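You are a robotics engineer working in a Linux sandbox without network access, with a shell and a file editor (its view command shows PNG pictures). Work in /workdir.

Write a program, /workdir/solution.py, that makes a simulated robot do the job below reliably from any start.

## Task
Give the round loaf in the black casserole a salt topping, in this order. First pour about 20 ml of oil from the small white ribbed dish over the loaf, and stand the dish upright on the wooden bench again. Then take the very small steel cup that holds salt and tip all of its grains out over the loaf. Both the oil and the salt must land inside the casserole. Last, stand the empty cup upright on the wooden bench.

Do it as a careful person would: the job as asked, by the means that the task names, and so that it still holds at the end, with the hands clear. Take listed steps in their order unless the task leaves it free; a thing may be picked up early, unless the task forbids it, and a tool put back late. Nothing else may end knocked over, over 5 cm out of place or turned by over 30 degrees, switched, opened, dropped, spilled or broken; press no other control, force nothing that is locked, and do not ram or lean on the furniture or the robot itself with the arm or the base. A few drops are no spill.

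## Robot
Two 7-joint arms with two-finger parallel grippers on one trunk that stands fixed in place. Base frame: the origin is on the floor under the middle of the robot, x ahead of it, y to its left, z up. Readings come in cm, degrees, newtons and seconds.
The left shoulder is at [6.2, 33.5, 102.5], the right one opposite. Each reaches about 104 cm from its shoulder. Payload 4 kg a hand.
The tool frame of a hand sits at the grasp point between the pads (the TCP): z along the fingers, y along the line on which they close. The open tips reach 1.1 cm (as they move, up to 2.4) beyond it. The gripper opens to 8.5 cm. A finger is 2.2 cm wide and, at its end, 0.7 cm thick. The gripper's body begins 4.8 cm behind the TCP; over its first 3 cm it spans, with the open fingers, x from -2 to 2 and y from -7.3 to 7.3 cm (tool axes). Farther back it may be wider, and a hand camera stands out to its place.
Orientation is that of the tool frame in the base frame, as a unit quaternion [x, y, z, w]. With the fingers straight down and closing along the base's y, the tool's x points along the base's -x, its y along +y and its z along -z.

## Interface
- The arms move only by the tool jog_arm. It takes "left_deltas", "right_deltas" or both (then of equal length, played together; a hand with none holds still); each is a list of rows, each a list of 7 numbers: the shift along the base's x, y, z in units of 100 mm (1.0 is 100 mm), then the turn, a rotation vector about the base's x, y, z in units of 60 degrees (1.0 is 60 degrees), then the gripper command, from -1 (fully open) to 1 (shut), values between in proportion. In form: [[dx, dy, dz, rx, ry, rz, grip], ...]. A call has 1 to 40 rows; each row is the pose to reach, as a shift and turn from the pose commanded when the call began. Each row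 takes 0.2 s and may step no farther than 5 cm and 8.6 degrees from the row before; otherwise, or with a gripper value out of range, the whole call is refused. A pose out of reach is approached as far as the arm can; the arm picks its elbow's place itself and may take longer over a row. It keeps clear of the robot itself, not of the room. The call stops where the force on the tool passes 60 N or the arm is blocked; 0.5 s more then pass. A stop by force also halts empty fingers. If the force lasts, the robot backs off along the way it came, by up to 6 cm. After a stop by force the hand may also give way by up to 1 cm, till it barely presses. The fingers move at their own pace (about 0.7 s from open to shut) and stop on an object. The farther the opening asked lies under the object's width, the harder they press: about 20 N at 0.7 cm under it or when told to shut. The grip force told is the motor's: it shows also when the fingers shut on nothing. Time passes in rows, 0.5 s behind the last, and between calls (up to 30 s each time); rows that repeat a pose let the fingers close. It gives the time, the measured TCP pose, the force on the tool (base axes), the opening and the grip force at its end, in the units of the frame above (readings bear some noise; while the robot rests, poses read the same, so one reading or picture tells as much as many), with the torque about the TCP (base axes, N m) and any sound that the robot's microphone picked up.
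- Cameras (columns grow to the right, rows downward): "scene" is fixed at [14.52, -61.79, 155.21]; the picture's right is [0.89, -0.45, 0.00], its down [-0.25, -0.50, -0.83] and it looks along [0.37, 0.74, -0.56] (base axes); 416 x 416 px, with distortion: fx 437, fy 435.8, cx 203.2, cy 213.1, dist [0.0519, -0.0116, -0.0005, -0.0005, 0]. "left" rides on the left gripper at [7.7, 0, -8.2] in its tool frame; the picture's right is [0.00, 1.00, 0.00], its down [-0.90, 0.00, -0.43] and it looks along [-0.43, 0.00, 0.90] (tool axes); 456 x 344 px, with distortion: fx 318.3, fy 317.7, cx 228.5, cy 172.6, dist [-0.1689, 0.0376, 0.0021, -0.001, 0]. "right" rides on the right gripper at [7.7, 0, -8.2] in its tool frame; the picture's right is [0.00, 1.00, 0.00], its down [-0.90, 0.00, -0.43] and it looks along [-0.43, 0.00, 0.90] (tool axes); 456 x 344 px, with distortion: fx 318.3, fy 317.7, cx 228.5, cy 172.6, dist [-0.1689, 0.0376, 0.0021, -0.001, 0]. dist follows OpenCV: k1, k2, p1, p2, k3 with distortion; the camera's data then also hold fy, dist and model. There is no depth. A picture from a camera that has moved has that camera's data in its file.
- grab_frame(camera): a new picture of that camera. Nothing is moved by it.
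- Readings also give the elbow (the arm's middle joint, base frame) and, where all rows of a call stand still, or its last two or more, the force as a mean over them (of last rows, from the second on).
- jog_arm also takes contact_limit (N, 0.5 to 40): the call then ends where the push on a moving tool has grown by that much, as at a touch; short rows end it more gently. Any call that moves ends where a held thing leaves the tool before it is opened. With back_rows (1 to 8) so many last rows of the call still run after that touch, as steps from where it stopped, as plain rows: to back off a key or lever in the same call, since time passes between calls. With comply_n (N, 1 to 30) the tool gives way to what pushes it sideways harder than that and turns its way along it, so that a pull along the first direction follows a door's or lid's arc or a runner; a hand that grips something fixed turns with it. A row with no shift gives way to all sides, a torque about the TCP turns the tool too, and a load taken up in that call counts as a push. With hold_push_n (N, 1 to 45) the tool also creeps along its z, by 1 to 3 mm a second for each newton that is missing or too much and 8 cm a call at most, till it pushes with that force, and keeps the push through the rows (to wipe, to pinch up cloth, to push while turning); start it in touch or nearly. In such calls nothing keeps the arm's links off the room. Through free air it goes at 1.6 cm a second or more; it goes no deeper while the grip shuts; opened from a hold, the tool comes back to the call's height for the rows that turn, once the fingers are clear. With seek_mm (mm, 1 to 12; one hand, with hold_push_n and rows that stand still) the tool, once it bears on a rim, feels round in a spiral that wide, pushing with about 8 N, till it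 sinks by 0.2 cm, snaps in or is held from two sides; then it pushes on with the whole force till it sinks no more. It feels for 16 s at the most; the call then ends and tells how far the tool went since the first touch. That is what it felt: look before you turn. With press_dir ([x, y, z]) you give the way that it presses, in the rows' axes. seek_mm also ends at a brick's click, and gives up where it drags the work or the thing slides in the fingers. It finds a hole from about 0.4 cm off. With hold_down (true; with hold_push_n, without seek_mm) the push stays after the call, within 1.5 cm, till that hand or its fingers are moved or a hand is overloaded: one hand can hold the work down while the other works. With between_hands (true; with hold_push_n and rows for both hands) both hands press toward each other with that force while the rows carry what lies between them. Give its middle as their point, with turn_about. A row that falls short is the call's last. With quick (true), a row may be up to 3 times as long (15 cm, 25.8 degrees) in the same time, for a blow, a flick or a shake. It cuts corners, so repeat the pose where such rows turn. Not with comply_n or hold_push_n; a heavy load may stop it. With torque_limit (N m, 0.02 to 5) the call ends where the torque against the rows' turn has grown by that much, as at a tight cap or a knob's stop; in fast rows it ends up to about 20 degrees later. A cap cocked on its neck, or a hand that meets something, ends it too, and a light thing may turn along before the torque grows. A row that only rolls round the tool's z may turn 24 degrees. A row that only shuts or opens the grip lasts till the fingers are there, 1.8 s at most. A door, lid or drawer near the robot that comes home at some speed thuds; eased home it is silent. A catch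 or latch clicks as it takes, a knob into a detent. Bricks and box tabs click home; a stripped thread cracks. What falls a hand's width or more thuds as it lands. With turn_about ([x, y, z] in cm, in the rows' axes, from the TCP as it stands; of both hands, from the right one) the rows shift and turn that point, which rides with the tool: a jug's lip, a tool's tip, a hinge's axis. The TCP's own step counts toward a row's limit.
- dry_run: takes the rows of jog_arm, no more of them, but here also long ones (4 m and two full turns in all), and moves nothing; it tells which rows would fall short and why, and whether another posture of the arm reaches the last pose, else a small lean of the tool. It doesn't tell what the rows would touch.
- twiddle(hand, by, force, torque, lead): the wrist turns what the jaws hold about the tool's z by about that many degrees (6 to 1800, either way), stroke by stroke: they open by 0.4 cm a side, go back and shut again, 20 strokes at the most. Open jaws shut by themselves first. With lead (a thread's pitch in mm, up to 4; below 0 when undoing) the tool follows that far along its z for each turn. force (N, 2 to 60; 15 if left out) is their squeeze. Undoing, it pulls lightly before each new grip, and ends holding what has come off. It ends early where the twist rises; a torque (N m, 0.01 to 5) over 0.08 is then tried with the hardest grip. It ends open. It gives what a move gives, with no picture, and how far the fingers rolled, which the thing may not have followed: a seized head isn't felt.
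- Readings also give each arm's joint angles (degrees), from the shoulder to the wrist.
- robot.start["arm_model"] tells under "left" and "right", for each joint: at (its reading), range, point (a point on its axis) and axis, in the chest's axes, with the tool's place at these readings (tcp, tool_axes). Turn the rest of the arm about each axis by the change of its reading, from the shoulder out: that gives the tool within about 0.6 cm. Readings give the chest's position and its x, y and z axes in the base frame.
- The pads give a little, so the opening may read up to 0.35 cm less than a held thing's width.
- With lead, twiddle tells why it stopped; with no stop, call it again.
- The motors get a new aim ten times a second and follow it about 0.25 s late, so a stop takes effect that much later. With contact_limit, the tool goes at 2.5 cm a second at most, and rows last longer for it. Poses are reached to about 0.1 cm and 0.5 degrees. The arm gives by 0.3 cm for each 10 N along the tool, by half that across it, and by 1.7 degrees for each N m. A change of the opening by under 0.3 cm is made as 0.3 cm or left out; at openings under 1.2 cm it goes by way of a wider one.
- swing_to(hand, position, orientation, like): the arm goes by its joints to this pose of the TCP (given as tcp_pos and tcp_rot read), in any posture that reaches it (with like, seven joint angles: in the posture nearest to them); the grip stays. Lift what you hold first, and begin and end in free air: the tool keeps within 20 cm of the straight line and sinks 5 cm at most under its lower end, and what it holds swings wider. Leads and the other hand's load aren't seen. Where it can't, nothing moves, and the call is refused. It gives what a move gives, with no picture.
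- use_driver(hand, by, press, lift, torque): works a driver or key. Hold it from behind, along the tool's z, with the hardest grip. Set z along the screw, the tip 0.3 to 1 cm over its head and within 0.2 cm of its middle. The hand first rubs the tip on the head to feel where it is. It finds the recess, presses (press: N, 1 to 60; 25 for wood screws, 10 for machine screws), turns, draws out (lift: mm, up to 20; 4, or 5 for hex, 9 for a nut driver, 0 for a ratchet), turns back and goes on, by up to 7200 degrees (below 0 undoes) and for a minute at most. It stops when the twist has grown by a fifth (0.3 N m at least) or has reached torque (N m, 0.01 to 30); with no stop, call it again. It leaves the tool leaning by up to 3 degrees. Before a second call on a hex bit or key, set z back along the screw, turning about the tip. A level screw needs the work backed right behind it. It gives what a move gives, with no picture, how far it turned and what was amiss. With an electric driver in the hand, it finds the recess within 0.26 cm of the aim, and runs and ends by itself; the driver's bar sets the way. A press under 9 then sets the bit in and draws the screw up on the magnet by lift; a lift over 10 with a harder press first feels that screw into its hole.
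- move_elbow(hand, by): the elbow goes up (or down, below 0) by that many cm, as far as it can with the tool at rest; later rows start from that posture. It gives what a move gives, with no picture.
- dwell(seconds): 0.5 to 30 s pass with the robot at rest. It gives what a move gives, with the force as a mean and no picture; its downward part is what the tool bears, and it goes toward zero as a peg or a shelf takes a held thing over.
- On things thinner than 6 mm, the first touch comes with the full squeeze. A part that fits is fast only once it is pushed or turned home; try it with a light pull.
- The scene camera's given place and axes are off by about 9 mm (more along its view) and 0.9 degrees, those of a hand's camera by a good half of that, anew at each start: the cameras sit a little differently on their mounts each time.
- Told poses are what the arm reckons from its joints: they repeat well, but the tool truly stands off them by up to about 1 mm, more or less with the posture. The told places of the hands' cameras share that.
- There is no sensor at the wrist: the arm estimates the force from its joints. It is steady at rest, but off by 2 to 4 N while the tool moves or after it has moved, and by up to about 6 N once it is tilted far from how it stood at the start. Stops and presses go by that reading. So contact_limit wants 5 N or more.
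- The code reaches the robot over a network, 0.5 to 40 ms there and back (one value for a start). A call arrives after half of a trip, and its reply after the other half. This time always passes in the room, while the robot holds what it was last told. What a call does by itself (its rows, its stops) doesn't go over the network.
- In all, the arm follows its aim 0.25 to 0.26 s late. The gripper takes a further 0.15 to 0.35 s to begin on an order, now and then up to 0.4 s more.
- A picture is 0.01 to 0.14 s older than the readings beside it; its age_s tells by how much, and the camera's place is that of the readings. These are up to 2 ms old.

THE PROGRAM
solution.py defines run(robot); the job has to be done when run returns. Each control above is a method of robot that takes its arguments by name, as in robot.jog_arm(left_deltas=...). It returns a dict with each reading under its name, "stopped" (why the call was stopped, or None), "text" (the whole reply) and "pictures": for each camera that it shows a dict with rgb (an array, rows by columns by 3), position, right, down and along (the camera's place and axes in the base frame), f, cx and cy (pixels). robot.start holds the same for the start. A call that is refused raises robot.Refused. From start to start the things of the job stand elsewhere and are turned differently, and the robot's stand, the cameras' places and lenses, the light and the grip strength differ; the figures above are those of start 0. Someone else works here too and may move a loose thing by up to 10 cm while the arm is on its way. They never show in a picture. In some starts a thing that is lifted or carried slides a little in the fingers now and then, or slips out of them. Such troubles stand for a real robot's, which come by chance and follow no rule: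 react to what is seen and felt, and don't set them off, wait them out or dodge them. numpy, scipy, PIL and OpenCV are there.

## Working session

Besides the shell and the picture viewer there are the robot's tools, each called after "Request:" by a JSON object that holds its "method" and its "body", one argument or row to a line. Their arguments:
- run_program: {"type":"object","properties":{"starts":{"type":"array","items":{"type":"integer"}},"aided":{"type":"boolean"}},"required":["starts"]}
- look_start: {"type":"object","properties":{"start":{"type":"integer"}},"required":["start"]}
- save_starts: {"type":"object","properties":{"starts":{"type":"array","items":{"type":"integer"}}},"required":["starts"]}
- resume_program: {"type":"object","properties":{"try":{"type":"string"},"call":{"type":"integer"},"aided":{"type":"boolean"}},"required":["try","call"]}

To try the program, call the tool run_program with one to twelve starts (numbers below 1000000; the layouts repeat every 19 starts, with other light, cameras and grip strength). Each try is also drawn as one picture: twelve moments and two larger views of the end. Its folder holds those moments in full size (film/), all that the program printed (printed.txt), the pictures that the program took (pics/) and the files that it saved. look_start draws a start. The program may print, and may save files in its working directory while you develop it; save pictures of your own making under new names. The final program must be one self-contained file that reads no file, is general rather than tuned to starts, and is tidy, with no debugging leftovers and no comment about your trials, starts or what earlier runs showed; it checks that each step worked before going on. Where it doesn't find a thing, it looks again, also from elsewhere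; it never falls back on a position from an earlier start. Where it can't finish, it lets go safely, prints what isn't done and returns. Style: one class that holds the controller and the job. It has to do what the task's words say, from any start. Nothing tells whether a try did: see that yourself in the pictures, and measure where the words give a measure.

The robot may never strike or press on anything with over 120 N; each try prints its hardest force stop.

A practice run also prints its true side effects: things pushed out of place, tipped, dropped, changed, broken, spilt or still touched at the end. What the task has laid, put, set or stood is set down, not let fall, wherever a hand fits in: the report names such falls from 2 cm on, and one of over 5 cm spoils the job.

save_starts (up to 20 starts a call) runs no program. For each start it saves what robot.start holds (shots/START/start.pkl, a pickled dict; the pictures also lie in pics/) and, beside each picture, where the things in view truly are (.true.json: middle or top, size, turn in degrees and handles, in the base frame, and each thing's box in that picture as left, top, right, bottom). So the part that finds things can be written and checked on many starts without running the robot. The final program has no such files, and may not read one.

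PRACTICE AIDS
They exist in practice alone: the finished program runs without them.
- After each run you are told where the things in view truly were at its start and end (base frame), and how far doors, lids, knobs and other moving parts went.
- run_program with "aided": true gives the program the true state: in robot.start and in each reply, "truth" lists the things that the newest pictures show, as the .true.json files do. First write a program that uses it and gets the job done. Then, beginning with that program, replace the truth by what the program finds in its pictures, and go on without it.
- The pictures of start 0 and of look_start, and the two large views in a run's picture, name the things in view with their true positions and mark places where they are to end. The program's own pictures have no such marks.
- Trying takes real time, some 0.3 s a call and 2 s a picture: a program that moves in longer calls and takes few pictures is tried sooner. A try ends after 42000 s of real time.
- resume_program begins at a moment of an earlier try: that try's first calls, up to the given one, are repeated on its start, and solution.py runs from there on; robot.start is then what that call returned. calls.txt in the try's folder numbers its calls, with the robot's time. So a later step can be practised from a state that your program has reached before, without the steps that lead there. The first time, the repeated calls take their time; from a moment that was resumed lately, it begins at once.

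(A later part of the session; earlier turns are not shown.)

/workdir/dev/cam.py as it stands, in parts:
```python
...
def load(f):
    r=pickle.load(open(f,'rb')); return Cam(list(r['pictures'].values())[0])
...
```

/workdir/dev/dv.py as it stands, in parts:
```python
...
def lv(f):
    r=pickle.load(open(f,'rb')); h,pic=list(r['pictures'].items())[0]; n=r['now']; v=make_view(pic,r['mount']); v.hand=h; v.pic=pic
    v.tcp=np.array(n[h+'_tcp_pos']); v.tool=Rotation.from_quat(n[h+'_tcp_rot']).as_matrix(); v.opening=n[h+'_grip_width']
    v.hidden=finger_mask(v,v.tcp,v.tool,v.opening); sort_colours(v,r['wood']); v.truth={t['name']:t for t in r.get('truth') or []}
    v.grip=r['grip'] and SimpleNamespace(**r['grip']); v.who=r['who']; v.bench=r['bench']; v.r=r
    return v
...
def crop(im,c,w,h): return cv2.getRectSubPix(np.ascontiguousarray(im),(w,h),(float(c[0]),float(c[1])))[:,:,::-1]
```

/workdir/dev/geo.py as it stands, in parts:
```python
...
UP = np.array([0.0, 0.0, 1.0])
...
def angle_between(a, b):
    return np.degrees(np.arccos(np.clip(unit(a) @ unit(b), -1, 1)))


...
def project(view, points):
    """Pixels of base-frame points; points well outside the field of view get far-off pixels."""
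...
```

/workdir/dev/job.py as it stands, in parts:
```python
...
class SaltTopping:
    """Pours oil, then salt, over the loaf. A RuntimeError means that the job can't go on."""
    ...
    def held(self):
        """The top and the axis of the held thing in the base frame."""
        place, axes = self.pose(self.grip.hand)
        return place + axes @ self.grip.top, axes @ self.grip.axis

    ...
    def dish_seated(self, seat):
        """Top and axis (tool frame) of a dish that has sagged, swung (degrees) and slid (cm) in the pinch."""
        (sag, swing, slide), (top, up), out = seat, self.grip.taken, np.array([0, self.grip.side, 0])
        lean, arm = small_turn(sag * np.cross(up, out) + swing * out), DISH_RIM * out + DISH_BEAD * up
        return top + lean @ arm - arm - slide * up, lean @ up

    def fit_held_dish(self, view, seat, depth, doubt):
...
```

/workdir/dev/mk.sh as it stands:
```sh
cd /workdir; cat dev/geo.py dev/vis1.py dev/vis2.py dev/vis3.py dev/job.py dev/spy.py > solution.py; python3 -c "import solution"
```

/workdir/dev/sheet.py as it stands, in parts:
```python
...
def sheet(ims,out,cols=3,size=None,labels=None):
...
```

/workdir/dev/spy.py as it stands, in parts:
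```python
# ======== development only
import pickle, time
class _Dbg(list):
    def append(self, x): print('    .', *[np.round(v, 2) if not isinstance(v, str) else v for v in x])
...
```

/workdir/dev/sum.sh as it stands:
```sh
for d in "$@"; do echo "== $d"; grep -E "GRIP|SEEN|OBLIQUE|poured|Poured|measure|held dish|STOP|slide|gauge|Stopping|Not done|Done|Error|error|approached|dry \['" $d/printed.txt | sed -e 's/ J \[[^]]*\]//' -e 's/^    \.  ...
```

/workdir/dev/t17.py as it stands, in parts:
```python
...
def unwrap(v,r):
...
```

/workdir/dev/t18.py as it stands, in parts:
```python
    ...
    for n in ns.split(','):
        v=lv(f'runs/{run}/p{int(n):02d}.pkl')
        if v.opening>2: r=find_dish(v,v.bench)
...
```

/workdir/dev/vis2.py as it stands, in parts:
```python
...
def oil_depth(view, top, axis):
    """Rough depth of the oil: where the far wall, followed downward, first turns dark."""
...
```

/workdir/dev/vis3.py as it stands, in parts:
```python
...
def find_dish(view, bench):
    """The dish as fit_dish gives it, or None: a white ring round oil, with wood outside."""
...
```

Request:
{"method": "run_program", "body": {
  "starts": [6,7,0,12],
  "aided": true
}}

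```text
start 6: the program ran to its end; ended at 217 s after 111 calls; force stops 0; side effects: none; picture: runs/011_start6/film.png
truly, at the start (base frame, cm): oil dish middle [53.7, -16.2, 89.3], turned 116.0 degrees; casserole middle [52.0, 7.0, 92.6], turned 0.0 degrees; steel measuring cup middle [42.7, 31.0, 88.5], turned -136.0 degrees; jar lid middle [45.4, 42.0, 102.7], turned -90.0 degrees; sourdough loaf middle [51.9, 7.0, 91.0]; cream mug middle [56.0, 40.4, 102.5], turned 100.0 degrees; process poster board middle [74.7, 0.6, 123.0], turned -90.0 degrees; wide starter jar middle [45.4, 42.0, 95.2], turned -90.0 degrees; small ribbed bowl lid middle [58.6, 36.9, 96.9], turned -90.0 degrees; small ribbed bowl middle [58.6, 36.9, 92.2], turned -90.0 degrees
truly, at the end (base frame, cm): oil dish middle [53.7, -16.3, 89.3], turned 117.0 degrees; casserole middle [52.0, 7.0, 92.6], turned 0.0 degrees; timber bench top [58.0, -55.0, 87.0], turned -90.0 degrees; steel measuring cup middle [42.8, 31.0, 88.5], turned -136.0 degrees; jar lid middle [45.4, 42.0, 102.7], turned -90.0 degrees; cream mug middle [56.0, 40.4, 102.5], turned 100.0 degrees; wide starter jar middle [45.4, 42.0, 95.2], turned -90.0 degrees; salt jar lid middle [51.7, -47.0, 94.7], turned -90.0 degrees; small ribbed bowl lid middle [58.6, 36.9, 96.9], turned -90.0 degrees; salt jar middle [51.7, -47.0, 91.1], turned -90.0 degrees; small ribbed bowl middle [58.6, 36.9, 92.2], turned -90.0 degrees; recipe sign middle [71.6, -32.7, 104.0], turned -90.0 degrees; flour tub lid middle [52.6, -74.2, 104.7], turned -95.0 degrees
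 [-0.67  0.    0.57] tilt 69 | est mid [-0.69  0.    0.76] tilt 69.3   
93 t=176.8 l n=2 [53.89, 6.43, 103.98] w 5.21 J [ -2  24 -48  92  34  51 141] TRUE mid [-0.63 -0.09  0.49] tilt 67 | est mid [-0.69  0.    0.76] tilt 67.1   
94 t=180.7 l n=17 [53.67, 6.87, 104.02] w 5.21 J [ 11  19 -28  92  21  48  63] TRUE mid [-0.65  0.01  0.57] tilt 47 | est mid [-0.69  0.    0.76] tilt 47.3   
95 t=184.6 l n=17 [53.31, 6.71, 103.97] w 5.21 J [ 25  17  -9  94  11  46 -19] TRUE mid [-0.62  0.02  0.56] tilt 17 | est mid [-0.69  0.    0.76] tilt 16.9   
96 t=185.9 l n=4 [53.34, 6.52, 103.98] w 5.21 J [ 35  10   0 112  32  19 -41] TRUE mid [-0.62  0.07  0.49] tilt 0 | est mid [-0.69  0.    0.76] tilt 0.1   
97 t=187.8 l n=7 [53.39, 6.55, 112.86] w 5.21 J [ 30   5  -5 100  19  35 -27] TRUE mid [-0.65 -0.02  0.57] tilt 0 | est mid [-0.69  0.    0.76] tilt 0.0   
98 t=193.3 l n=25 [42.75, 31.06, 112.87] w 5.21 J [  37    9    1   96   40   89 -112] TRUE mid [-0.64 -0.02  0.6 ] tilt 0 | est mid [-0.69  0.    0.76] tilt 0.3   
99 t=195.7 l n=9 [42.77, 31.21, 101.37] w 5.21 J [  39   15    4  112   42   71 -125] TRUE mid [-0.68 -0.04  0.56] tilt 0 | est mid [-0.69  0.    0.76] tilt 0.5   
100 t=197.2 l n=5 [42.71, 31.15, 95.41] w 5.21 J [  39   21    5  116   44   63 -132] TRUE mid [-0.65  0.04  0.51] tilt 0 | est mid [-0.69  0.    0.76] tilt 0.2   
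101 t=201.7 l n=20 [42.72, 31.15, 90.36] w 5.21 J [  40   27    6  120   47   56 -139] TRUE mid [-0.68  0.03  0.54] tilt 0 | est mid [-0.69  0.    0.76] tilt 0.2   
102 t=203.4 l n=6 [42.79, 31.16, 89.37] w 5.21 J [  40   29    7  120   48   55 -142] TRUE mid [-0.72 -0.03  0.52] tilt 0 | est mid [-0.69  0.    0.76] tilt 0.3   
103 t=205.1 l n=3 [42.82, 31.12, 89.24] w 6.67 J [  40   29    7  120   48   55 -142]    
104 t=206.0 l n=2 [42.72, 31.17, 90.42] w 6.67 J [  40   27    6  120   47   56 -139]    
105 t=207.5 l n=5 [42.74, 31.09, 95.29] w 6.67 J [  40   22    6  117   44   63 -133]    
106 t=209.1 l n=5 [42.73, 31.14, 101.43] w 6.67 J [  40   15    5  111   42   72 -125]    
107 t=211.4 l n=9 [42.75, 31.19, 112.91] w 6.67 J [  40    8    5   96   39   88 -110]    
108 t=214.7 l n=14 [39.26, 31.14, 112.66] w 6.67 J [ 44 -19  25 110  17  63 -23]    
109 PIC p24 ['look_down', 'search']
    . cup 0.98 1.0
The salt is tipped out; the cup stands on the bench.
110 t=215.7 l n=2 [39.27, 31.13, 115.01] w 6.67 J [ 44 -19  24 106  17  67 -22]    
111 t=217.4 l n=6 [33.0, 42.06, 122.97] w 6.67 J [ 45 -26  35  90  18  92  -6]    
Done.

start 7: the program ran to its end; ended at 241 s after 130 calls; force stops 0; side effects: none; picture: runs/011_start7/film.png
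truly, at the start (base frame, cm): oil dish middle [66.5, -24.2, 89.3], turned 135.0 degrees; casserole middle [62.0, 12.0, 92.6], turned 0.0 degrees; timber bench top [68.0, -50.0, 87.0], turned -90.0 degrees; steel measuring cup middle [55.7, 31.8, 88.5], turned 111.0 degrees; jar lid middle [55.4, 47.0, 102.7], turned -90.0 degrees
truly, at the end (base frame, cm): oil dish middle [66.3, -24.2, 89.3], turned 133.0 degrees; casserole middle [62.0, 12.0, 92.6], turned 0.0 degrees; timber bench top [68.0, -50.0, 87.0], turned -90.0 degrees; steel measuring cup middle [55.7, 31.8, 88.5], turned 111.0 degrees; jar lid middle [55.4, 47.0, 102.7], turned -90.0 degrees; wide starter jar middle [55.4, 47.0, 95.2], turned -90.0 degrees; small sieve middle [55.7, -66.6, 106.5], turned -149.0 degrees; cream mug middle [66.0, 45.4, 102.5], turned 100.0 degrees; salt jar lid middle [61.7, -42.0, 94.7], turned -90.0 degrees; salt jar middle [61.7, -42.0, 91.1], turned -90.0 degrees; small ribbed bowl lid middle [68.6, 41.9, 96.9], turned -90.0 degrees; flour tub lid middle [62.6, -69.2, 104.7], turned -95.0 degrees; red box lid middle [67.5, -66.9, 109.5], turned -95.0 degrees
t']
111 t=202.6 l n=9 [63.6, 11.38, 104.03] w 5.25 J [ -3  29 -38  82  27  48 158] TRUE mid [-0.62  0.09  0.58] tilt 69 | est mid [-0.82  0.    0.91] tilt 69.7   
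112 t=203.5 l n=2 [63.44, 11.38, 104.13] w 5.25 J [ -2  30 -38  79  26  53 159] TRUE mid [-0.57  0.07  0.63] tilt 66 | est mid [-0.82  0.    0.91] tilt 67.0   
113 t=207.5 l n=17 [63.4, 11.7, 104.12] w 5.25 J [  9  26 -18  80  12  50  80] TRUE mid [-0.64 -0.02  0.69] tilt 47 | est mid [-0.82  0.    0.91] tilt 47.3   
114 t=211.4 l n=17 [63.07, 11.51, 104.0] w 5.25 J [22 25  3 81 -2 50  0] TRUE mid [-0.62 -0.09  0.59] tilt 17 | est mid [-0.82  0.    0.91] tilt 17.3   
115 t=212.7 l n=4 [63.23, 11.57, 104.09] w 5.25 J [ 22  18   2 102  -2  18   1] TRUE mid [-0.63 -0.02  0.63] tilt 1 | est mid [-0.82  0.    0.91] tilt 0.4   
116 t=214.7 l n=7 [63.15, 11.54, 112.99] w 5.25 J [22 13  2 90 -1 34  0] TRUE mid [-0.65 -0.04  0.62] tilt 1 | est mid [-0.82  0.    0.91] tilt 0.3   
117 t=218.2 l n=15 [55.85, 31.78, 113.01] w 5.25 J [ 23  -1  13 107  23  36 -34] TRUE mid [-0.64 -0.02  0.64] tilt 1 | est mid [-0.82  0.    0.91] tilt 0.3   
118 t=220.5 l n=9 [55.82, 31.72, 101.34] w 5.25 J [ 24   7  17 122  42  14 -55] TRUE mid [-0.65 -0.    0.54] tilt 0 | est mid [-0.82  0.    0.91] tilt 0.2   
119 t=222.1 l n=5 [55.86, 31.8, 95.45] w 5.25 J [ 49  18  50 129  62  -4 -79] TRUE mid [-0.61 -0.01  0.59] tilt 1 | est mid [-0.82  0.    0.91] tilt 0.2   
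120 t=226.6 l n=20 [55.74, 31.74, 90.38] w 5.25 J [ 54  33  62 133  51 -22 -73] TRUE mid [-0.61 -0.06  0.63] tilt 1 | est mid [-0.82  0.    0.91] tilt 0.4   
121 t=228.1 l n=5 [55.82, 31.79, 89.44] w 5.25 J [ 53  35  62 133  50 -24 -73] TRUE mid [-0.57 -0.01  0.61] tilt 0 | est mid [-0.82  0.    0.91] tilt 0.1   
122 t=229.7 l n=3 [55.82, 31.78, 89.44] w 6.73 J [ 53  35  62 133  50 -24 -73]    
123 t=230.6 l n=2 [55.87, 31.79, 90.42] w 6.73 J [ 53  32  61 133  52 -21 -73]    
124 t=232.1 l n=5 [55.74, 31.72, 95.37] w 6.73 J [ 49  18  50 129  60  -4 -78]    
125 t=233.7 l n=5 [55.83, 31.76, 101.45] w 6.73 J [ 26   7  19 122  45  15 -58]    
126 t=236.1 l n=9 [55.82, 31.74, 113.01] w 6.73 J [ 22  -1  13 107  22  36 -33]    
127 t=237.6 l n=5 [52.26, 31.79, 112.8] w 6.73 J [19  2 18 94  0 58 -1]    
128 PIC p28 ['look_down', 'search']
    . cup 0.93 1.0
The salt is tipped out; the cup stands on the bench.
129 t=238.6 l n=2 [52.27, 31.77, 114.95] w 6.73 J [19  2 18 91  0 62 -1]    
130 t=240.9 l n=9 [32.96, 42.07, 122.94] w 6.73 J [ 13 -19  24  90   4  88  12]    
Done.

start 0: the program ran to its end; ended at 233 s after 121 calls; force stops 0; side effects: none; picture: runs/011_start0/film.png
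truly, at the start (base frame, cm): oil dish middle [51.4, -25.1, 89.3], turned -65.0 degrees; casserole middle [57.0, 2.0, 92.6], turned 0.0 degrees; steel measuring cup middle [49.9, 26.3, 88.5], turned -107.0 degrees; jar lid middle [50.4, 37.0, 102.7], turned -90.0 degrees; cream mug middle [61.0, 35.4, 102.5], turned 100.0 degrees; wide starter jar middle [50.4, 37.0, 95.2], turned -90.0 degrees; sourdough loaf middle [56.9, 2.0, 91.0]; small ribbed bowl lid middle [63.6, 31.9, 96.9], turned -90.0 degrees
truly, at the end (base frame, cm): oil dish middle [51.7, -25.3, 89.3], turned -67.0 degrees; casserole middle [57.0, 2.0, 92.6], turned 0.0 degrees; steel measuring cup middle [49.0, 25.5, 88.5], turned -97.0 degrees; jar lid middle [50.4, 37.0, 102.7], turned -90.0 degrees; wide starter jar middle [50.4, 37.0, 95.2], turned -90.0 degrees; cream mug middle [61.0, 35.4, 102.5], turned 100.0 degrees; salt jar lid middle [56.7, -52.0, 94.7], turned -90.0 degrees; small ribbed bowl lid middle [63.6, 31.9, 96.9], turned -90.0 degrees; salt jar middle [56.7, -52.0, 91.1], turned -90.0 degrees; recipe sign middle [76.6, -37.7, 104.0], turned -90.0 degrees; small ribbed bowl middle [63.6, 31.9, 92.2], turned -90.0 degrees
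4  0.56] tilt 68 | est mid [-0.89  0.    0.98] tilt 69.6   
103 t=191.5 l n=2 [58.53, 1.61, 104.04] w 5.15 J [ 12  30 -35  79  31  55 144] TRUE mid [-0.59 -0.18  0.54] tilt 65 | est mid [-0.89  0.    0.98] tilt 66.8   
104 t=195.4 l n=17 [58.42, 1.82, 103.93] w 5.12 J [ 24  26 -16  80  18  51  64] TRUE mid [-0.58 -0.33  0.52] tilt 52 | est mid [-0.89  0.    0.98] tilt 47.6   
105 t=199.3 l n=17 [58.31, 1.7, 103.96] w 5.04 J [ 36  25   4  81   5  49 -15] TRUE mid [-0.53 -0.43  0.48] tilt 20 | est mid [-0.89  0.    0.98] tilt 16.7   
106 t=200.7 l n=4 [58.35, 1.65, 103.96] w 5.04 J [ 46  19  13 101  17  21 -29] TRUE mid [-0.59 -0.37  0.22] tilt 16 | est mid [-0.89  0.    0.98] tilt 0.2   
107 t=202.6 l n=7 [58.34, 1.66, 112.89] w 5.04 J [ 43  14   9  90  13  36 -23] TRUE mid [-0.63 -0.46  0.23] tilt 16 | est mid [-0.89  0.    0.98] tilt 0.2   
108 t=208.5 l n=27 [49.89, 26.37, 112.86] w 4.99 J [  55   26   35   75   26   92 -102] TRUE mid [-1.01 -0.33 -0.28] tilt 17 | est mid [-0.89  0.    0.98] tilt 0.3   
109 t=210.8 l n=9 [49.84, 26.38, 101.34] w 4.99 J [  55   32   34   89   24   76 -112] TRUE mid [-1.17 -0.44 -0.45] tilt 19 | est mid [-0.89  0.    0.98] tilt 0.4   
110 t=212.3 l n=5 [49.85, 26.33, 95.41] w 4.99 J [  55   36   33   94   23   68 -117] TRUE mid [-1.24 -0.35 -0.44] tilt 19 | est mid [-0.89  0.    0.98] tilt 0.3   
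111 t=216.8 l n=20 [49.85, 26.34, 90.42] w 4.99 J [  54   41   32   97   22   61 -120] TRUE mid [-1.25 -0.35 -0.43] tilt 19 | est mid [-0.89  0.    0.98] tilt 0.3   
112 t=218.5 l n=6 [49.85, 26.35, 89.41] w 4.99 J [  54   42   32   98   22   60 -120] TRUE mid [-1.26 -0.34 -0.44] tilt 19 | est mid [-0.89  0.    0.98] tilt 0.3   
113 t=220.0 l n=3 [49.87, 26.35, 89.3] w 6.69 J [  54   42   32   97   22   60 -120]    
114 t=220.9 l n=2 [49.86, 26.37, 90.47] w 6.69 J [  54   41   33   97   22   61 -120]    
115 t=222.4 l n=5 [49.89, 26.33, 95.38] w 6.69 J [  55   36   33   94   23   68 -116]    
116 t=223.9 l n=5 [49.83, 26.38, 101.43] w 6.69 J [  55   32   34   89   24   76 -112]    
117 t=226.2 l n=9 [49.85, 26.33, 112.86] w 6.69 J [  55   27   35   75   26   92 -103]    
118 t=229.9 l n=16 [46.36, 26.34, 112.66] w 6.69 J [ 52  -6  34 102  13  59 -22]    
119 PIC p26 ['look_down', 'search']
    . cup 0.96 1.0
The salt is tipped out; the cup stands on the bench.
120 t=230.8 l n=2 [46.32, 26.33, 115.0] w 6.69 J [ 52  -7  33  98  13  64 -21]    
121 t=233.2 l n=9 [33.04, 42.02, 123.01] w 6.69 J [ 49 -27  36  90  20  93 -10]    
Done.

start 12: the program ran to its end; ended at 238 s after 124 calls; force stops 0; side effects: none; picture: runs/011_start12/film.png
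truly, at the start (base frame, cm): oil dish middle [57.7, -32.5, 89.3], turned -161.0 degrees; casserole middle [52.0, 7.0, 92.6], turned 0.0 degrees; timber bench top [58.0, -55.0, 87.0], turned -90.0 degrees; steel measuring cup middle [44.0, 30.1, 88.5], turned 78.0 degrees; jar lid middle [45.4, 42.0, 102.7], turned -90.0 degrees; cream mug middle [56.0, 40.4, 102.5], turned 100.0 degrees; sourdough loaf middle [51.9, 7.0, 91.0]; wide starter jar middle [45.4, 42.0, 95.2], turned -90.0 degrees; small ribbed bowl lid middle [58.6, 36.9, 96.9], turned -90.0 degrees; process poster board middle [74.7, 0.6, 123.0], turned -90.0 degrees; recipe sign middle [71.6, -32.7, 104.0], turned -90.0 degrees; small ribbed bowl middle [58.6, 36.9, 92.2], turned -90.0 degrees
truly, at the end (base frame, cm): oil dish middle [57.6, -32.4, 89.3], turned -162.0 degrees; casserole middle [52.0, 7.0, 92.6], turned 0.0 degrees; timber bench top [58.0, -55.0, 87.0], turned -90.0 degrees; steel measuring cup middle [44.0, 30.1, 88.5], turned 79.0 degrees; jar lid middle [45.4, 42.0, 102.7], turned -90.0 degrees; cream mug middle [56.0, 40.4, 102.5], turned 100.0 degrees; wide starter jar middle [45.4, 42.0, 95.2], turned -90.0 degrees; salt jar lid middle [51.7, -47.0, 94.7], turned -90.0 degrees; small sieve middle [45.7, -71.6, 106.5], turned -149.0 degrees; small ribbed bowl lid middle [58.6, 36.9, 96.9], turned -90.0 degrees; salt jar middle [51.7, -47.0, 91.1], turned -90.0 degrees; small ribbed bowl middle [58.6, 36.9, 92.2], turned -90.0 degrees; red box lid middle [57.5, -71.9, 109.5], turned -95.0 degrees; recipe sign middle [71.6, -32.7, 104.0], turned -90.0 degrees; flour tub lid middle [52.6, -74.2, 104.7], turned -95.0 degrees; small bran box middle [57.5, -71.9, 107.4], turned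 -95.0 degrees
TRUE mid [-0.63  0.02  0.56] tilt 69 | est mid [-1.02  0.    1.13] tilt 69.3   
106 t=198.8 l n=2 [53.24, 6.58, 104.24] w 5.24 J [ -9  28 -62  92  43  56 134] TRUE mid [-0.72  0.01  0.6 ] tilt 67 | est mid [-1.02  0.    1.13] tilt 67.3   
107 t=202.7 l n=17 [53.32, 6.73, 104.18] w 5.24 J [  3  21 -40  93  28  50  56] TRUE mid [-0.7   0.    0.63] tilt 47 | est mid [-1.02  0.    1.13] tilt 47.3   
108 t=206.6 l n=17 [53.31, 6.61, 104.15] w 5.24 J [ 17  18 -20  93  16  47 -24] TRUE mid [-0.65  0.02  0.63] tilt 17 | est mid [-1.02  0.    1.13] tilt 16.9   
109 t=207.9 l n=4 [53.29, 6.63, 104.26] w 5.24 J [ 25  10 -11 112  36  20 -45] TRUE mid [-0.63  0.06  0.59] tilt 0 | est mid [-1.02  0.    1.13] tilt 0.2   
110 t=209.9 l n=7 [53.25, 6.58, 113.06] w 5.24 J [ 20   6 -16 100  21  35 -28] TRUE mid [-0.62  0.    0.6 ] tilt 0 | est mid [-1.02  0.    1.13] tilt 0.2   
111 t=214.0 l n=18 [35.55, 25.25, 113.07] w 5.24 J [ 21 -14 -27 116  37  71 -89] TRUE mid [-0.67  0.1   0.57] tilt 1 | est mid [-1.02  0.    1.13] tilt 0.2   
112 t=216.3 l n=9 [35.44, 25.16, 101.34] w 5.24 J [  20   -4  -34  132   49   57 -115] TRUE mid [-0.67  0.03  0.66] tilt 1 | est mid [-1.02  0.    1.13] tilt 0.3   
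113 t=218.4 l n=8 [41.14, 28.52, 94.16] w 5.24 J [  16   11  -28  139   75   47 -134] TRUE mid [-0.65  0.09  0.58] tilt 0 | est mid [-1.02  0.    1.13] tilt 0.1   
114 t=223.0 l n=20 [44.08, 30.11, 90.47] w 5.24 J [  14   19  -24  140   90   45 -146] TRUE mid [-0.67  0.06  0.56] tilt 0 | est mid [-1.02  0.    1.13] tilt 0.1   
115 t=224.7 l n=6 [44.09, 30.18, 89.43] w 5.24 J [  14   22  -23  141   93   46 -150] TRUE mid [-0.64  0.03  0.54] tilt 0 | est mid [-1.02  0.    1.13] tilt 0.2   
116 t=226.0 l n=3 [44.1, 30.17, 89.35] w 6.73 J [  15   22  -23  141   93   46 -150]    
117 t=226.9 l n=2 [43.99, 30.15, 90.37] w 6.73 J [  14   19  -24  141   92   45 -148]    
118 t=228.5 l n=5 [41.11, 28.53, 94.16] w 6.73 J [  16   10  -27  139   74   46 -134]    
119 t=230.6 l n=8 [35.47, 25.17, 101.47] w 6.73 J [  21   -3  -34  132   50   58 -115]    
120 t=232.9 l n=9 [35.44, 25.19, 113.06] w 6.73 J [ 20 -14 -27 116  37  71 -89]    
121 t=234.9 l n=7 [40.62, 30.18, 112.91] w 6.73 J [ 47 -16  28 108  17  64 -23]    
122 PIC p28 ['look_down', 'search']
    . cup 0.93 1.0
The salt is tipped out; the cup stands on the bench.
123 t=235.9 l n=2 [40.57, 30.23, 114.99] w 6.73 J [ 47 -16  27 104  16  67 -22]    
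124 t=237.9 l n=7 [33.01, 41.89, 123.03] w 6.73 J [ 45 -26  34  90  18  92  -7]    
Done.
```

```bash
cd /workdir && for s in 6 7 0 12; do echo "== $s"; grep -E "OBLIQUE|SEEN|measure|held dish|gauge|poured|Poured|STOP|cup slide" runs/011_start$s/printed.txt | sed -e 's/ J \[[^]]*\]//' | cut -c1-170; done
```

```text
== 6
OBLIQUE []
SEEN the oil dish [ 53.69 -16.06  91.62] 58.0 force 0.0
19 PIC p05 ['measure_dish', 'do_oil']
    . measure 0.89 0.75 55.22
    . held dish 0.9 0.54 [2.3 0.  0. ] [ 2.19 -1.42 -0.04] [-0.   -0.04  0.02]
    . held dish 0.9 0.9 [ 2.3  2.  -0.1] [ 2.14  1.33 -0.16] [-0.   -0.04  0.02]
    . held dish 1.0 0.8 [2.3 2.  0. ] [ 2.36 -0.66 -0.04] [ 0.   -0.05 -0.01]
    . gauge 1.0 0.74 [-0.   -0.06 -0.02  0.   -0.06 -0.01] 53.2
    . gauge 1.0 0.78 [-0.01 -0.41 -0.01  0.02 -0.05  0.01] 39.7
    . poured 43.05 13.49
    . gauge 1.0 0.79 [-0.   -0.69  0.    0.03 -0.05  0.01] 30.38
    . poured 46.59 22.82
46 PIC p12 ['measure_dish', 'do_oil']
    . measure 0.86 0.71 32.59
Poured 22.6 ml of oil; the dish stands on the bench.
OBLIQUE []
SEEN the salt cup [42.75 31.15 89.89] 0 force 0.0
    . cup slide 0.1
    . cup slide -0.0
== 7
OBLIQUE [81.3, 80.9]
SEEN the oil dish [ 66.45 -24.37  91.57] 84.3 force 0.1
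29 PIC p07 ['measure_dish', 'do_oil']
    . measure 0.91 1.0 83.54
    . held dish 0.98 0.93 [ 2.3 -2.   0. ] [ 2.21 -1.    0.04] [ 0.   -0.03 -0.  ]
    . held dish 0.85 0.98 [ 2.3 -2.   0.1] [ 2.18 -1.09  0.14] [ 0.   -0.03  0.01]
    . held dish 1.0 0.96 [ 2.3 -2.   0.1] [ 2.18 -0.68  0.14] [ 0.   -0.01 -0.  ]
    . gauge 1.0 0.98 [-0.03  0.13 -0.04  0.06 -0.01 -0.02] 78.31
    . gauge 1.0 0.96 [-0.03 -0.14 -0.04  0.01 -0.04 -0.02] 62.04
    . poured 32.49 16.27
    . gauge 0.98 0.98 [-0.04 -0.15 -0.05  0.03 -0.02 -0.01] 57.64
    . poured 33.72 20.68
56 PIC p14 ['measure_dish', 'do_oil']
    . measure 0.96 0.98 58.24
Poured 25.3 ml of oil; the dish stands on the bench.
OBLIQUE [57.9, 57.0]
SEEN the salt cup [55.81 31.76 89.96] 0 force 0.0
    . cup slide 0.3
    . cup slide 0.2
== 0
OBLIQUE [64.2]
SEEN the oil dish [ 51.47 -25.06  91.68] 64.8 force 0.0
24 PIC p06 ['measure_dish', 'do_oil']
    . measure 0.85 0.65 62.03
    . held dish 0.98 0.62 [2.3 0.  0. ] [ 2.33 -1.26 -0.03] [-0.   -0.05  0.01]
    . held dish 1.0 0.7 [ 2.3 -2.   0. ] [ 2.44 -3.74  0.08] [-0.   -0.04  0.01]
    . held dish 1.0 0.66 [ 2.3 -2.   0.1] [ 2.29 -4.11  0.1 ] [-0.   -0.05  0.02]
    . gauge 1.0 0.75 [-0.01 -0.2   0.01  0.04 -0.04  0.01] 64.29
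    . gauge 1.0 0.73 [-0.   -0.04  0.01  0.04 -0.05  0.  ] 47.98
    . poured 37.74 16.31
    . gauge 1.0 0.84 [ 0.02 -0.14  0.01 -0.01 -0.02 -0.  ] 43.08
    . poured 39.35 21.21
51 PIC p13 ['measure_dish', 'do_oil']
    . measure 0.96 0.75 43.68
Poured 18.4 ml of oil; the dish stands on the bench.
OBLIQUE [43.3]
SEEN the salt cup [49.85 26.34 89.93] 0 force 0.0
    . cup slide 0.1
    . cup slide 0.3
== 12
OBLIQUE [69.7]
SEEN the oil dish [ 57.8  -32.46  91.7 ] 71.6 force 0.0
28 PIC p08 ['measure_dish', 'do_oil']
    . measure 1.0 0.96 70.2
    . held dish 0.98 0.95 [ 2.3 -4.  -0.1] [ 2.14  0.95 -0.09] [-0.   -0.01 -0.03]
    . held dish 0.98 0.96 [ 2.3  0.  -0.1] [ 2.01  0.91 -0.05] [ 0.   -0.03 -0.02]
    . held dish 1.0 0.98 [ 2.3  2.  -0.1] [ 2.19  1.26 -0.11] [-0.   -0.02 -0.04]
    . gauge 1.0 0.98 [-0.02 -0.07  0.    0.04 -0.02 -0.04] 71.92
    . gauge 1.0 1.0 [-0.02 -0.21  0.02  0.01 -0.04 -0.04] 58.33
    . poured 34.72 13.6
    . gauge 1.0 1.0 [-0.   -0.24  0.03 -0.02 -0.05 -0.04] 50.5
    . poured 37.04 21.42
55 PIC p15 ['measure_dish', 'do_oil']
    . measure 0.99 0.96 49.75
Poured 20.4 ml of oil; the dish stands on the bench.
OBLIQUE [50.4]
SEEN the salt cup [44.05 30.16 89.96] 0 force 0.2
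    . cup slide 0.1
    . cup slide 0.5
```

```bash
cd /workdir && python3 - <<'E'
s=open('dev/spy.py').read()
s=s.replace("import pickle, time\n","import pickle, time, builtins\n_LOG = open('log.txt', 'w', buffering=1) if __name__ != 'solution' or True else None\ndef print(*a):\n    builtins.print(*a, file=_LOG)\n    if a and isinstance(a[0], str) and a[0].startswith(('Done', 'Not done', 'Stopping', 'Poured', 'The ', 'OBLIQUE')): builtins.print(*a)\n")
open('dev/spy.py','w').write(s)
E
sed -i 's/printed.txt/log.txt/' dev/sum.sh; cat dev/t17.py; cat dev/sheet.py; grep PIC runs/011_start7/printed.txt | head -16
```

```text
exec(open('dev/dv.py').read())
def unwrap(v,r):
    radial,_=spokes(r.axis,720); D=np.arange(-0.2,3.7,0.02)
    P=r.top+np.array([-d*r.axis+wall_radius(-d)*radial for d in D]); px=project(v,P).astype(np.float32)
    im=cv2.remap(v.rgb,px,None,cv2.INTER_CUBIC)[:,:,::-1].copy(); im=np.clip(im*1.4,0,255).astype(np.uint8)
    O,ok=dish_outlines(v,r.top,r.axis,r.depth)[1]; ok&=shown(v,project(v,O)); d=-(O-r.top)@r.axis
    rad,tan=spokes(r.axis,120); p,nr=outline_normals(v,O,tan,rad); e,st=snap(v.rgb[...,2].astype(np.float32),p,nr,2.5,True); per=((project(v,O+.1*r.axis)-p)*nr).sum(1)*10
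    for i in np.flatnonzero(ok):
        cv2.circle(im,(i*6,int((d[i]+.2)/.02)),1,(0,0,255),-1); cv2.circle(im,(i*6,int((d[i]-((e[i]-p[i])@nr[i])/per[i]+.2)/.02)),1,(255,255,0),-1)
    return im
if __name__=='__main__':
  ims=[]
  for n in(1,2,3,11):
    v=lv(f'runs/009_start8/p{n:02d}.pkl'); r=find_dish(v,v.bench); ims.append(unwrap(v,r))
  for n in(4,7,8,9):
    v=lv(f'runs/009_start8/p{n:02d}.pkl'); top,ax=v.tcp+v.tool@v.grip.top,v.tool@v.grip.axis
    r=fit_dish(v,top,ax,oil_depth(v,top,ax),(.05,.05,2,.5),(4,3,2.5)); ims.append(unwrap(v,r)); print(r.volume,angle_between(r.axis,UP),v.truth['oil dish']['tilt'])
  cv2.imwrite('dev/v.png',np.vstack([np.hstack(ims[i:i+2]) for i in range(0,8,2)]))
import sys,cv2,numpy as np,pickle
def sheet(ims,out,cols=3,size=None,labels=None):
    size=size or (456,344)
    t=[]
    for i,im in enumerate(ims):
        h,w=im.shape[:2]; k=min(size[0]/w,size[1]/h); im=cv2.resize(im,(int(w*k),int(h*k)),interpolation=cv2.INTER_CUBIC if k>1 else cv2.INTER_AREA)
        c=np.zeros((size[1],size[0],3),np.uint8); c[:im.shape[0],:im.shape[1]]=im
        if labels: cv2.putText(c,str(labels[i]),(4,16),0,0.5,(255,0,255),1)
        t.append(c)
    while len(t)%cols: t.append(t[0]*0)
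    cv2.imwrite(out,np.vstack([np.hstack(t[i:i+cols]) for i in range(0,len(t),cols)]))
if __name__=='__main__':
    out=sys.argv[1]; cols=int(sys.argv[2]); k=float(sys.argv[3])
    sheet([cv2.imread(f) for f in sys.argv[4:]],out,cols,(int(456*k),int(344*k)),[f.split('/')[-1] for f in sys.argv[4:]])
5 PIC p01 ['look_down', 'search']
9 PIC p02 ['oblique', 'oil']
14 PIC p03 ['oblique', 'oil']
17 PIC p04 ['look_down', 'search']
23 PIC p05 ['close_in', 'close_in']
26 PIC p06 ['close_in', 'close_in']
29 PIC p07 ['measure_dish', 'do_oil']
32 PIC p08 ['find_seat', 'sits_well']
36 PIC p09 ['find_seat', 'sits_well']
37 PIC p10 ['check_pot', 'pour_from_dish']
41 PIC p11 ['find_seat', 'sits_well']
44 PIC p12 ['pour_from_dish', 'do_oil']
47 PIC p13 ['pour_from_dish', 'do_oil']
56 PIC p14 ['measure_dish', 'do_oil']
62 PIC p15 ['look_down', 'search']
66 PIC p16 ['oblique', 'oil']
```

```bash
cd /workdir && cat > dev/t19.py <<'E'
exec(open('dev/t17.py').read().split("if __name__")[0])
ims=[]
for a in sys.argv[1:]:
    run,ns=a.split(':')
    for n in ns.split(','):
        v=lv(f'runs/{run}/p{int(n):02d}.pkl')
        if v.opening>2 or v.who[0]=='measure_dish':
            r=find_dish(v,v.bench); r.axis=UP
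        else:
            j=SaltTopping.__new__(SaltTopping); j.grip=v.grip; j.now=v.r['now']
            f=j.fit_held_dish(v,v.grip.seat,oil_depth(v,*j.held()),[0.2,1.5,0.08,0.5]); r=f; r.axis=v.tool@j.dish_seated(v.grip.seat+f.x[:3])[1]
        im=unwrap(v,r); cv2.putText(im,f'{run} {n} {r.volume:.1f}',(4,16),0,0.5,(255,0,255),1); ims.append(im)
while len(ims)%2: ims.append(ims[0]*0)
cv2.imwrite('dev/v.png',np.vstack([np.hstack(ims[i:i+2]) for i in range(0,len(ims),2)]))
E
python3 dev/t19.py 011_start7:2,7,8,11,12,13,14,16 011_start6:5,9
```

```text
(no output)
```

View /workdir/dev/v.png

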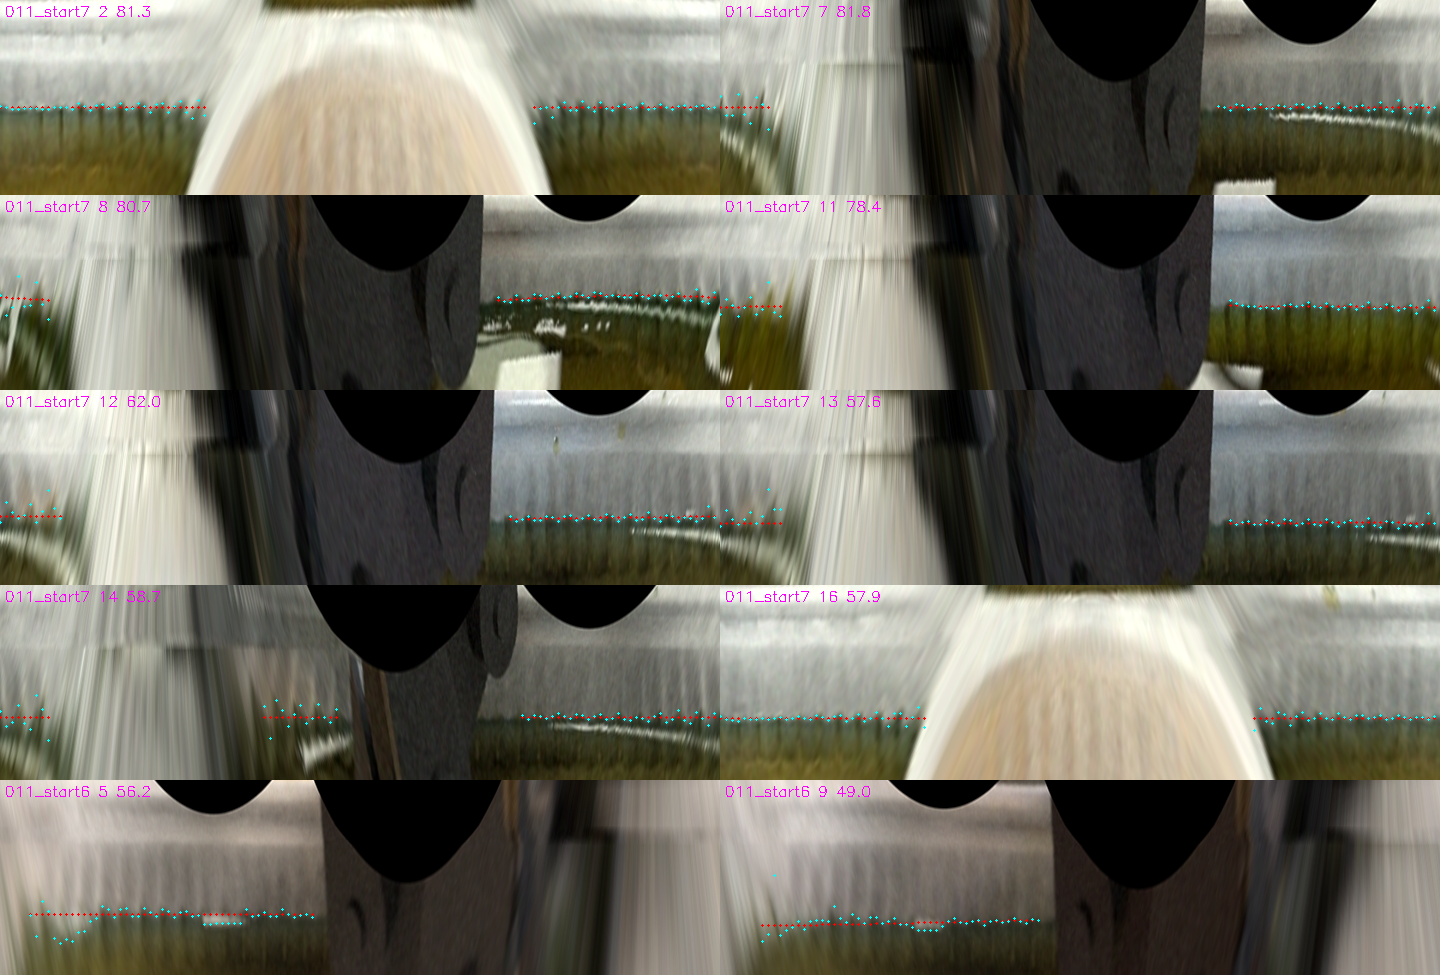

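```bash
cd /workdir && sed -n '/SEEN the salt cup/,$p' runs/011_start0/printed.txt | sed -e 's/ J \[[^]]*\]//' -e 's/| est mid \[[^]]*\]/est/' | cut -c1-150 | head -42; for s in 0 6 7 12; do grep -E "PIC.*tip_out_cup', 'do_salt" runs/011_start$s/printed.txt | awk '{printf "%s ",$3}'; echo; done;  for s in 0 7 10 12 14; do grep -E "PIC.*tip_out_cup', 'do_salt" runs/010_start$s/printed.txt | awk '{printf "%s ",$3}'; echo; done
```

```text
SEEN the salt cup [49.85 26.34 89.93] 0 force 0.0
79 t=145.6 l n=3 [49.86, 26.37, 89.42] w 5.31 TRUE mid [-0.66  0.05  0.65] tilt 0 est tilt 0.5   
80 t=146.7 l n=3 [49.83, 26.36, 90.38] w 5.31 TRUE mid [-0.64 -0.02  0.61] tilt 1 est tilt 0.2   
81 t=149.2 l n=10 [49.86, 26.3, 95.44] w 5.31 TRUE mid [-0.63  0.06  0.56] tilt 1 est tilt 0.2   
82 PIC p19 ['cup_slide', 'sits_well']
    . cup slide 0.1
83 t=150.7 l n=5 [49.86, 26.37, 101.39] w 5.31 TRUE mid [-0.65 -0.05  0.61] tilt 0 est tilt 0.3   
84 t=153.0 l n=9 [49.85, 26.34, 112.87] w 5.31 TRUE mid [-0.62 -0.04  0.61] tilt 1 est tilt 0.3   
85 dry []
86 t=159.2 l n=28 [54.58, 3.04, 112.86] w 5.2 TRUE mid [-0.67 -0.13  0.55] tilt 4 est tilt 0.3   
87 PIC p20 ['cup_slide', 'sits_well']
    . cup slide 0.3
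88 PIC p21 ['check_pot', 'tip_out_cup']
    . pot 0.72 0.91
89 dry []
90 t=161.4 l n=8 [58.42, 1.71, 104.01] w 5.2 TRUE mid [-0.74 -0.13  0.56] tilt 5 est tilt 0.4   
91 t=163.1 l n=6 [58.26, 1.7, 103.91] w 5.2 TRUE mid [-0.63 -0.1   0.6 ] tilt 16 est tilt 16.9   
92 t=168.6 l n=25 [58.45, 1.75, 104.01] w 5.2 TRUE mid [-0.7  -0.09  0.61] tilt 49 est tilt 47.7   
93 t=174.1 l n=25 [58.51, 1.68, 103.99] w 5.2 TRUE mid [-0.79 -0.08  0.58] tilt 65 est tilt 66.8   
94 t=178.8 l n=20 [58.61, 1.57, 106.27] w 5.15 TRUE mid [-0.63 -0.17  0.49] tilt 110 est tilt 112.2   
95 PIC p22 ['tip_out_cup', 'do_salt']
96 t=182.7 l n=17 [58.46, 1.66, 111.93] w 5.15 TRUE mid [-0.56 -0.14  0.55] tilt 142 est tilt 144.9   
97 PIC p23 ['tip_out_cup', 'do_salt']
98 t=185.2 l n=10 [58.53, 1.66, 111.89] w 5.15 TRUE mid [-0.61 -0.17  0.49] tilt 142 est tilt 144.9   
99 PIC p24 ['tip_out_cup', 'do_salt']
100 t=187.2 l n=7 [58.41, 1.62, 106.75] w 5.15 TRUE mid [-0.62 -0.13  0.5 ] tilt 112 est tilt 114.9   
101 PIC p25 ['tip_out_cup', 'do_salt']
102 t=190.6 l n=9 [58.65, 1.6, 103.99] w 5.15 TRUE mid [-0.65 -0.14  0.56] tilt 68 est tilt 69.6   
103 t=191.5 l n=2 [58.53, 1.61, 104.04] w 5.15 TRUE mid [-0.59 -0.18  0.54] tilt 65 est tilt 66.8   
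104 t=195.4 l n=17 [58.42, 1.82, 103.93] w 5.12 TRUE mid [-0.58 -0.33  0.52] tilt 52 est tilt 47.6   
105 t=199.3 l n=17 [58.31, 1.7, 103.96] w 5.04 TRUE mid [-0.53 -0.43  0.48] tilt 20 est tilt 16.7   
106 t=200.7 l n=4 [58.35, 1.65, 103.96] w 5.04 TRUE mid [-0.59 -0.37  0.22] tilt 16 est tilt 0.2   
107 t=202.6 l n=7 [58.34, 1.66, 112.89] w 5.04 TRUE mid [-0.63 -0.46  0.23] tilt 16 est tilt 0.2   
108 t=208.5 l n=27 [49.89, 26.37, 112.86] w 4.99 TRUE mid [-1.01 -0.33 -0.28] tilt 17 est tilt 0.3   
109 t=210.8 l n=9 [49.84, 26.38, 101.34] w 4.99 TRUE mid [-1.17 -0.44 -0.45] tilt 19 est tilt 0.4   
110 t=212.3 l n=5 [49.85, 26.33, 95.41] w 4.99 TRUE mid [-1.24 -0.35 -0.44] tilt 19 est tilt 0.3   
111 t=216.8 l n=20 [49.85, 26.34, 90.42] w 4.99 TRUE mid [-1.25 -0.35 -0.43] tilt 19 est tilt 0.3   
112 t=218.5 l n=6 [49.85, 26.35, 89.41] w 4.99 TRUE mid [-1.26 -0.34 -0.44] tilt 19 est tilt 0.3   
113 t=220.0 l n=3 [49.87, 26.35, 89.3] w 6.69    
114 t=220.9 l n=2 [49.86, 26.37, 90.47] w 6.69    
115 t=222.4 l n=5 [49.89, 26.33, 95.38] w 6.69    
116 t=223.9 l n=5 [49.83, 26.38, 101.43] w 6.69    
p22 p23 p24 p25 
p20 p21 p22 p23 
p24 p25 p26 p27 
p24 p25 p26 p27 
p20 p21 p22 p23 
p23 p24 p25 p26 
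p25 p26 p27 p28 
p23 p24 p25 p26 
p23 p24 p25 p26 
```

```bash
cd /workdir && cat > dev/t20.py <<'E'
exec(open('dev/dv.py').read())
ims=[];L=[]
for run in sys.argv[1:]:
    for f in sorted(glob.glob(f'runs/{run}/p*.pkl')):
        r=pickle.load(open(f,'rb'))
        if r['who'][0]!='tip_out_cup': continue
        v=lv(f); top,ax=v.tcp+v.tool@v.grip.top,v.tool@v.grip.axis
        c=project(v,top-0.5*ax)
        ims.append(crop(v.rgb,(228,235),240,215)); L.append(f'{run[4:]} {f[-6:-4]} t{angle_between(ax,UP):.0f}')
sheet(ims,'dev/v.png',4,(400,358),L)
E
python3 dev/t20.py 011_start0 011_start6 011_start7 011_start12
```

```text
(no output)
```

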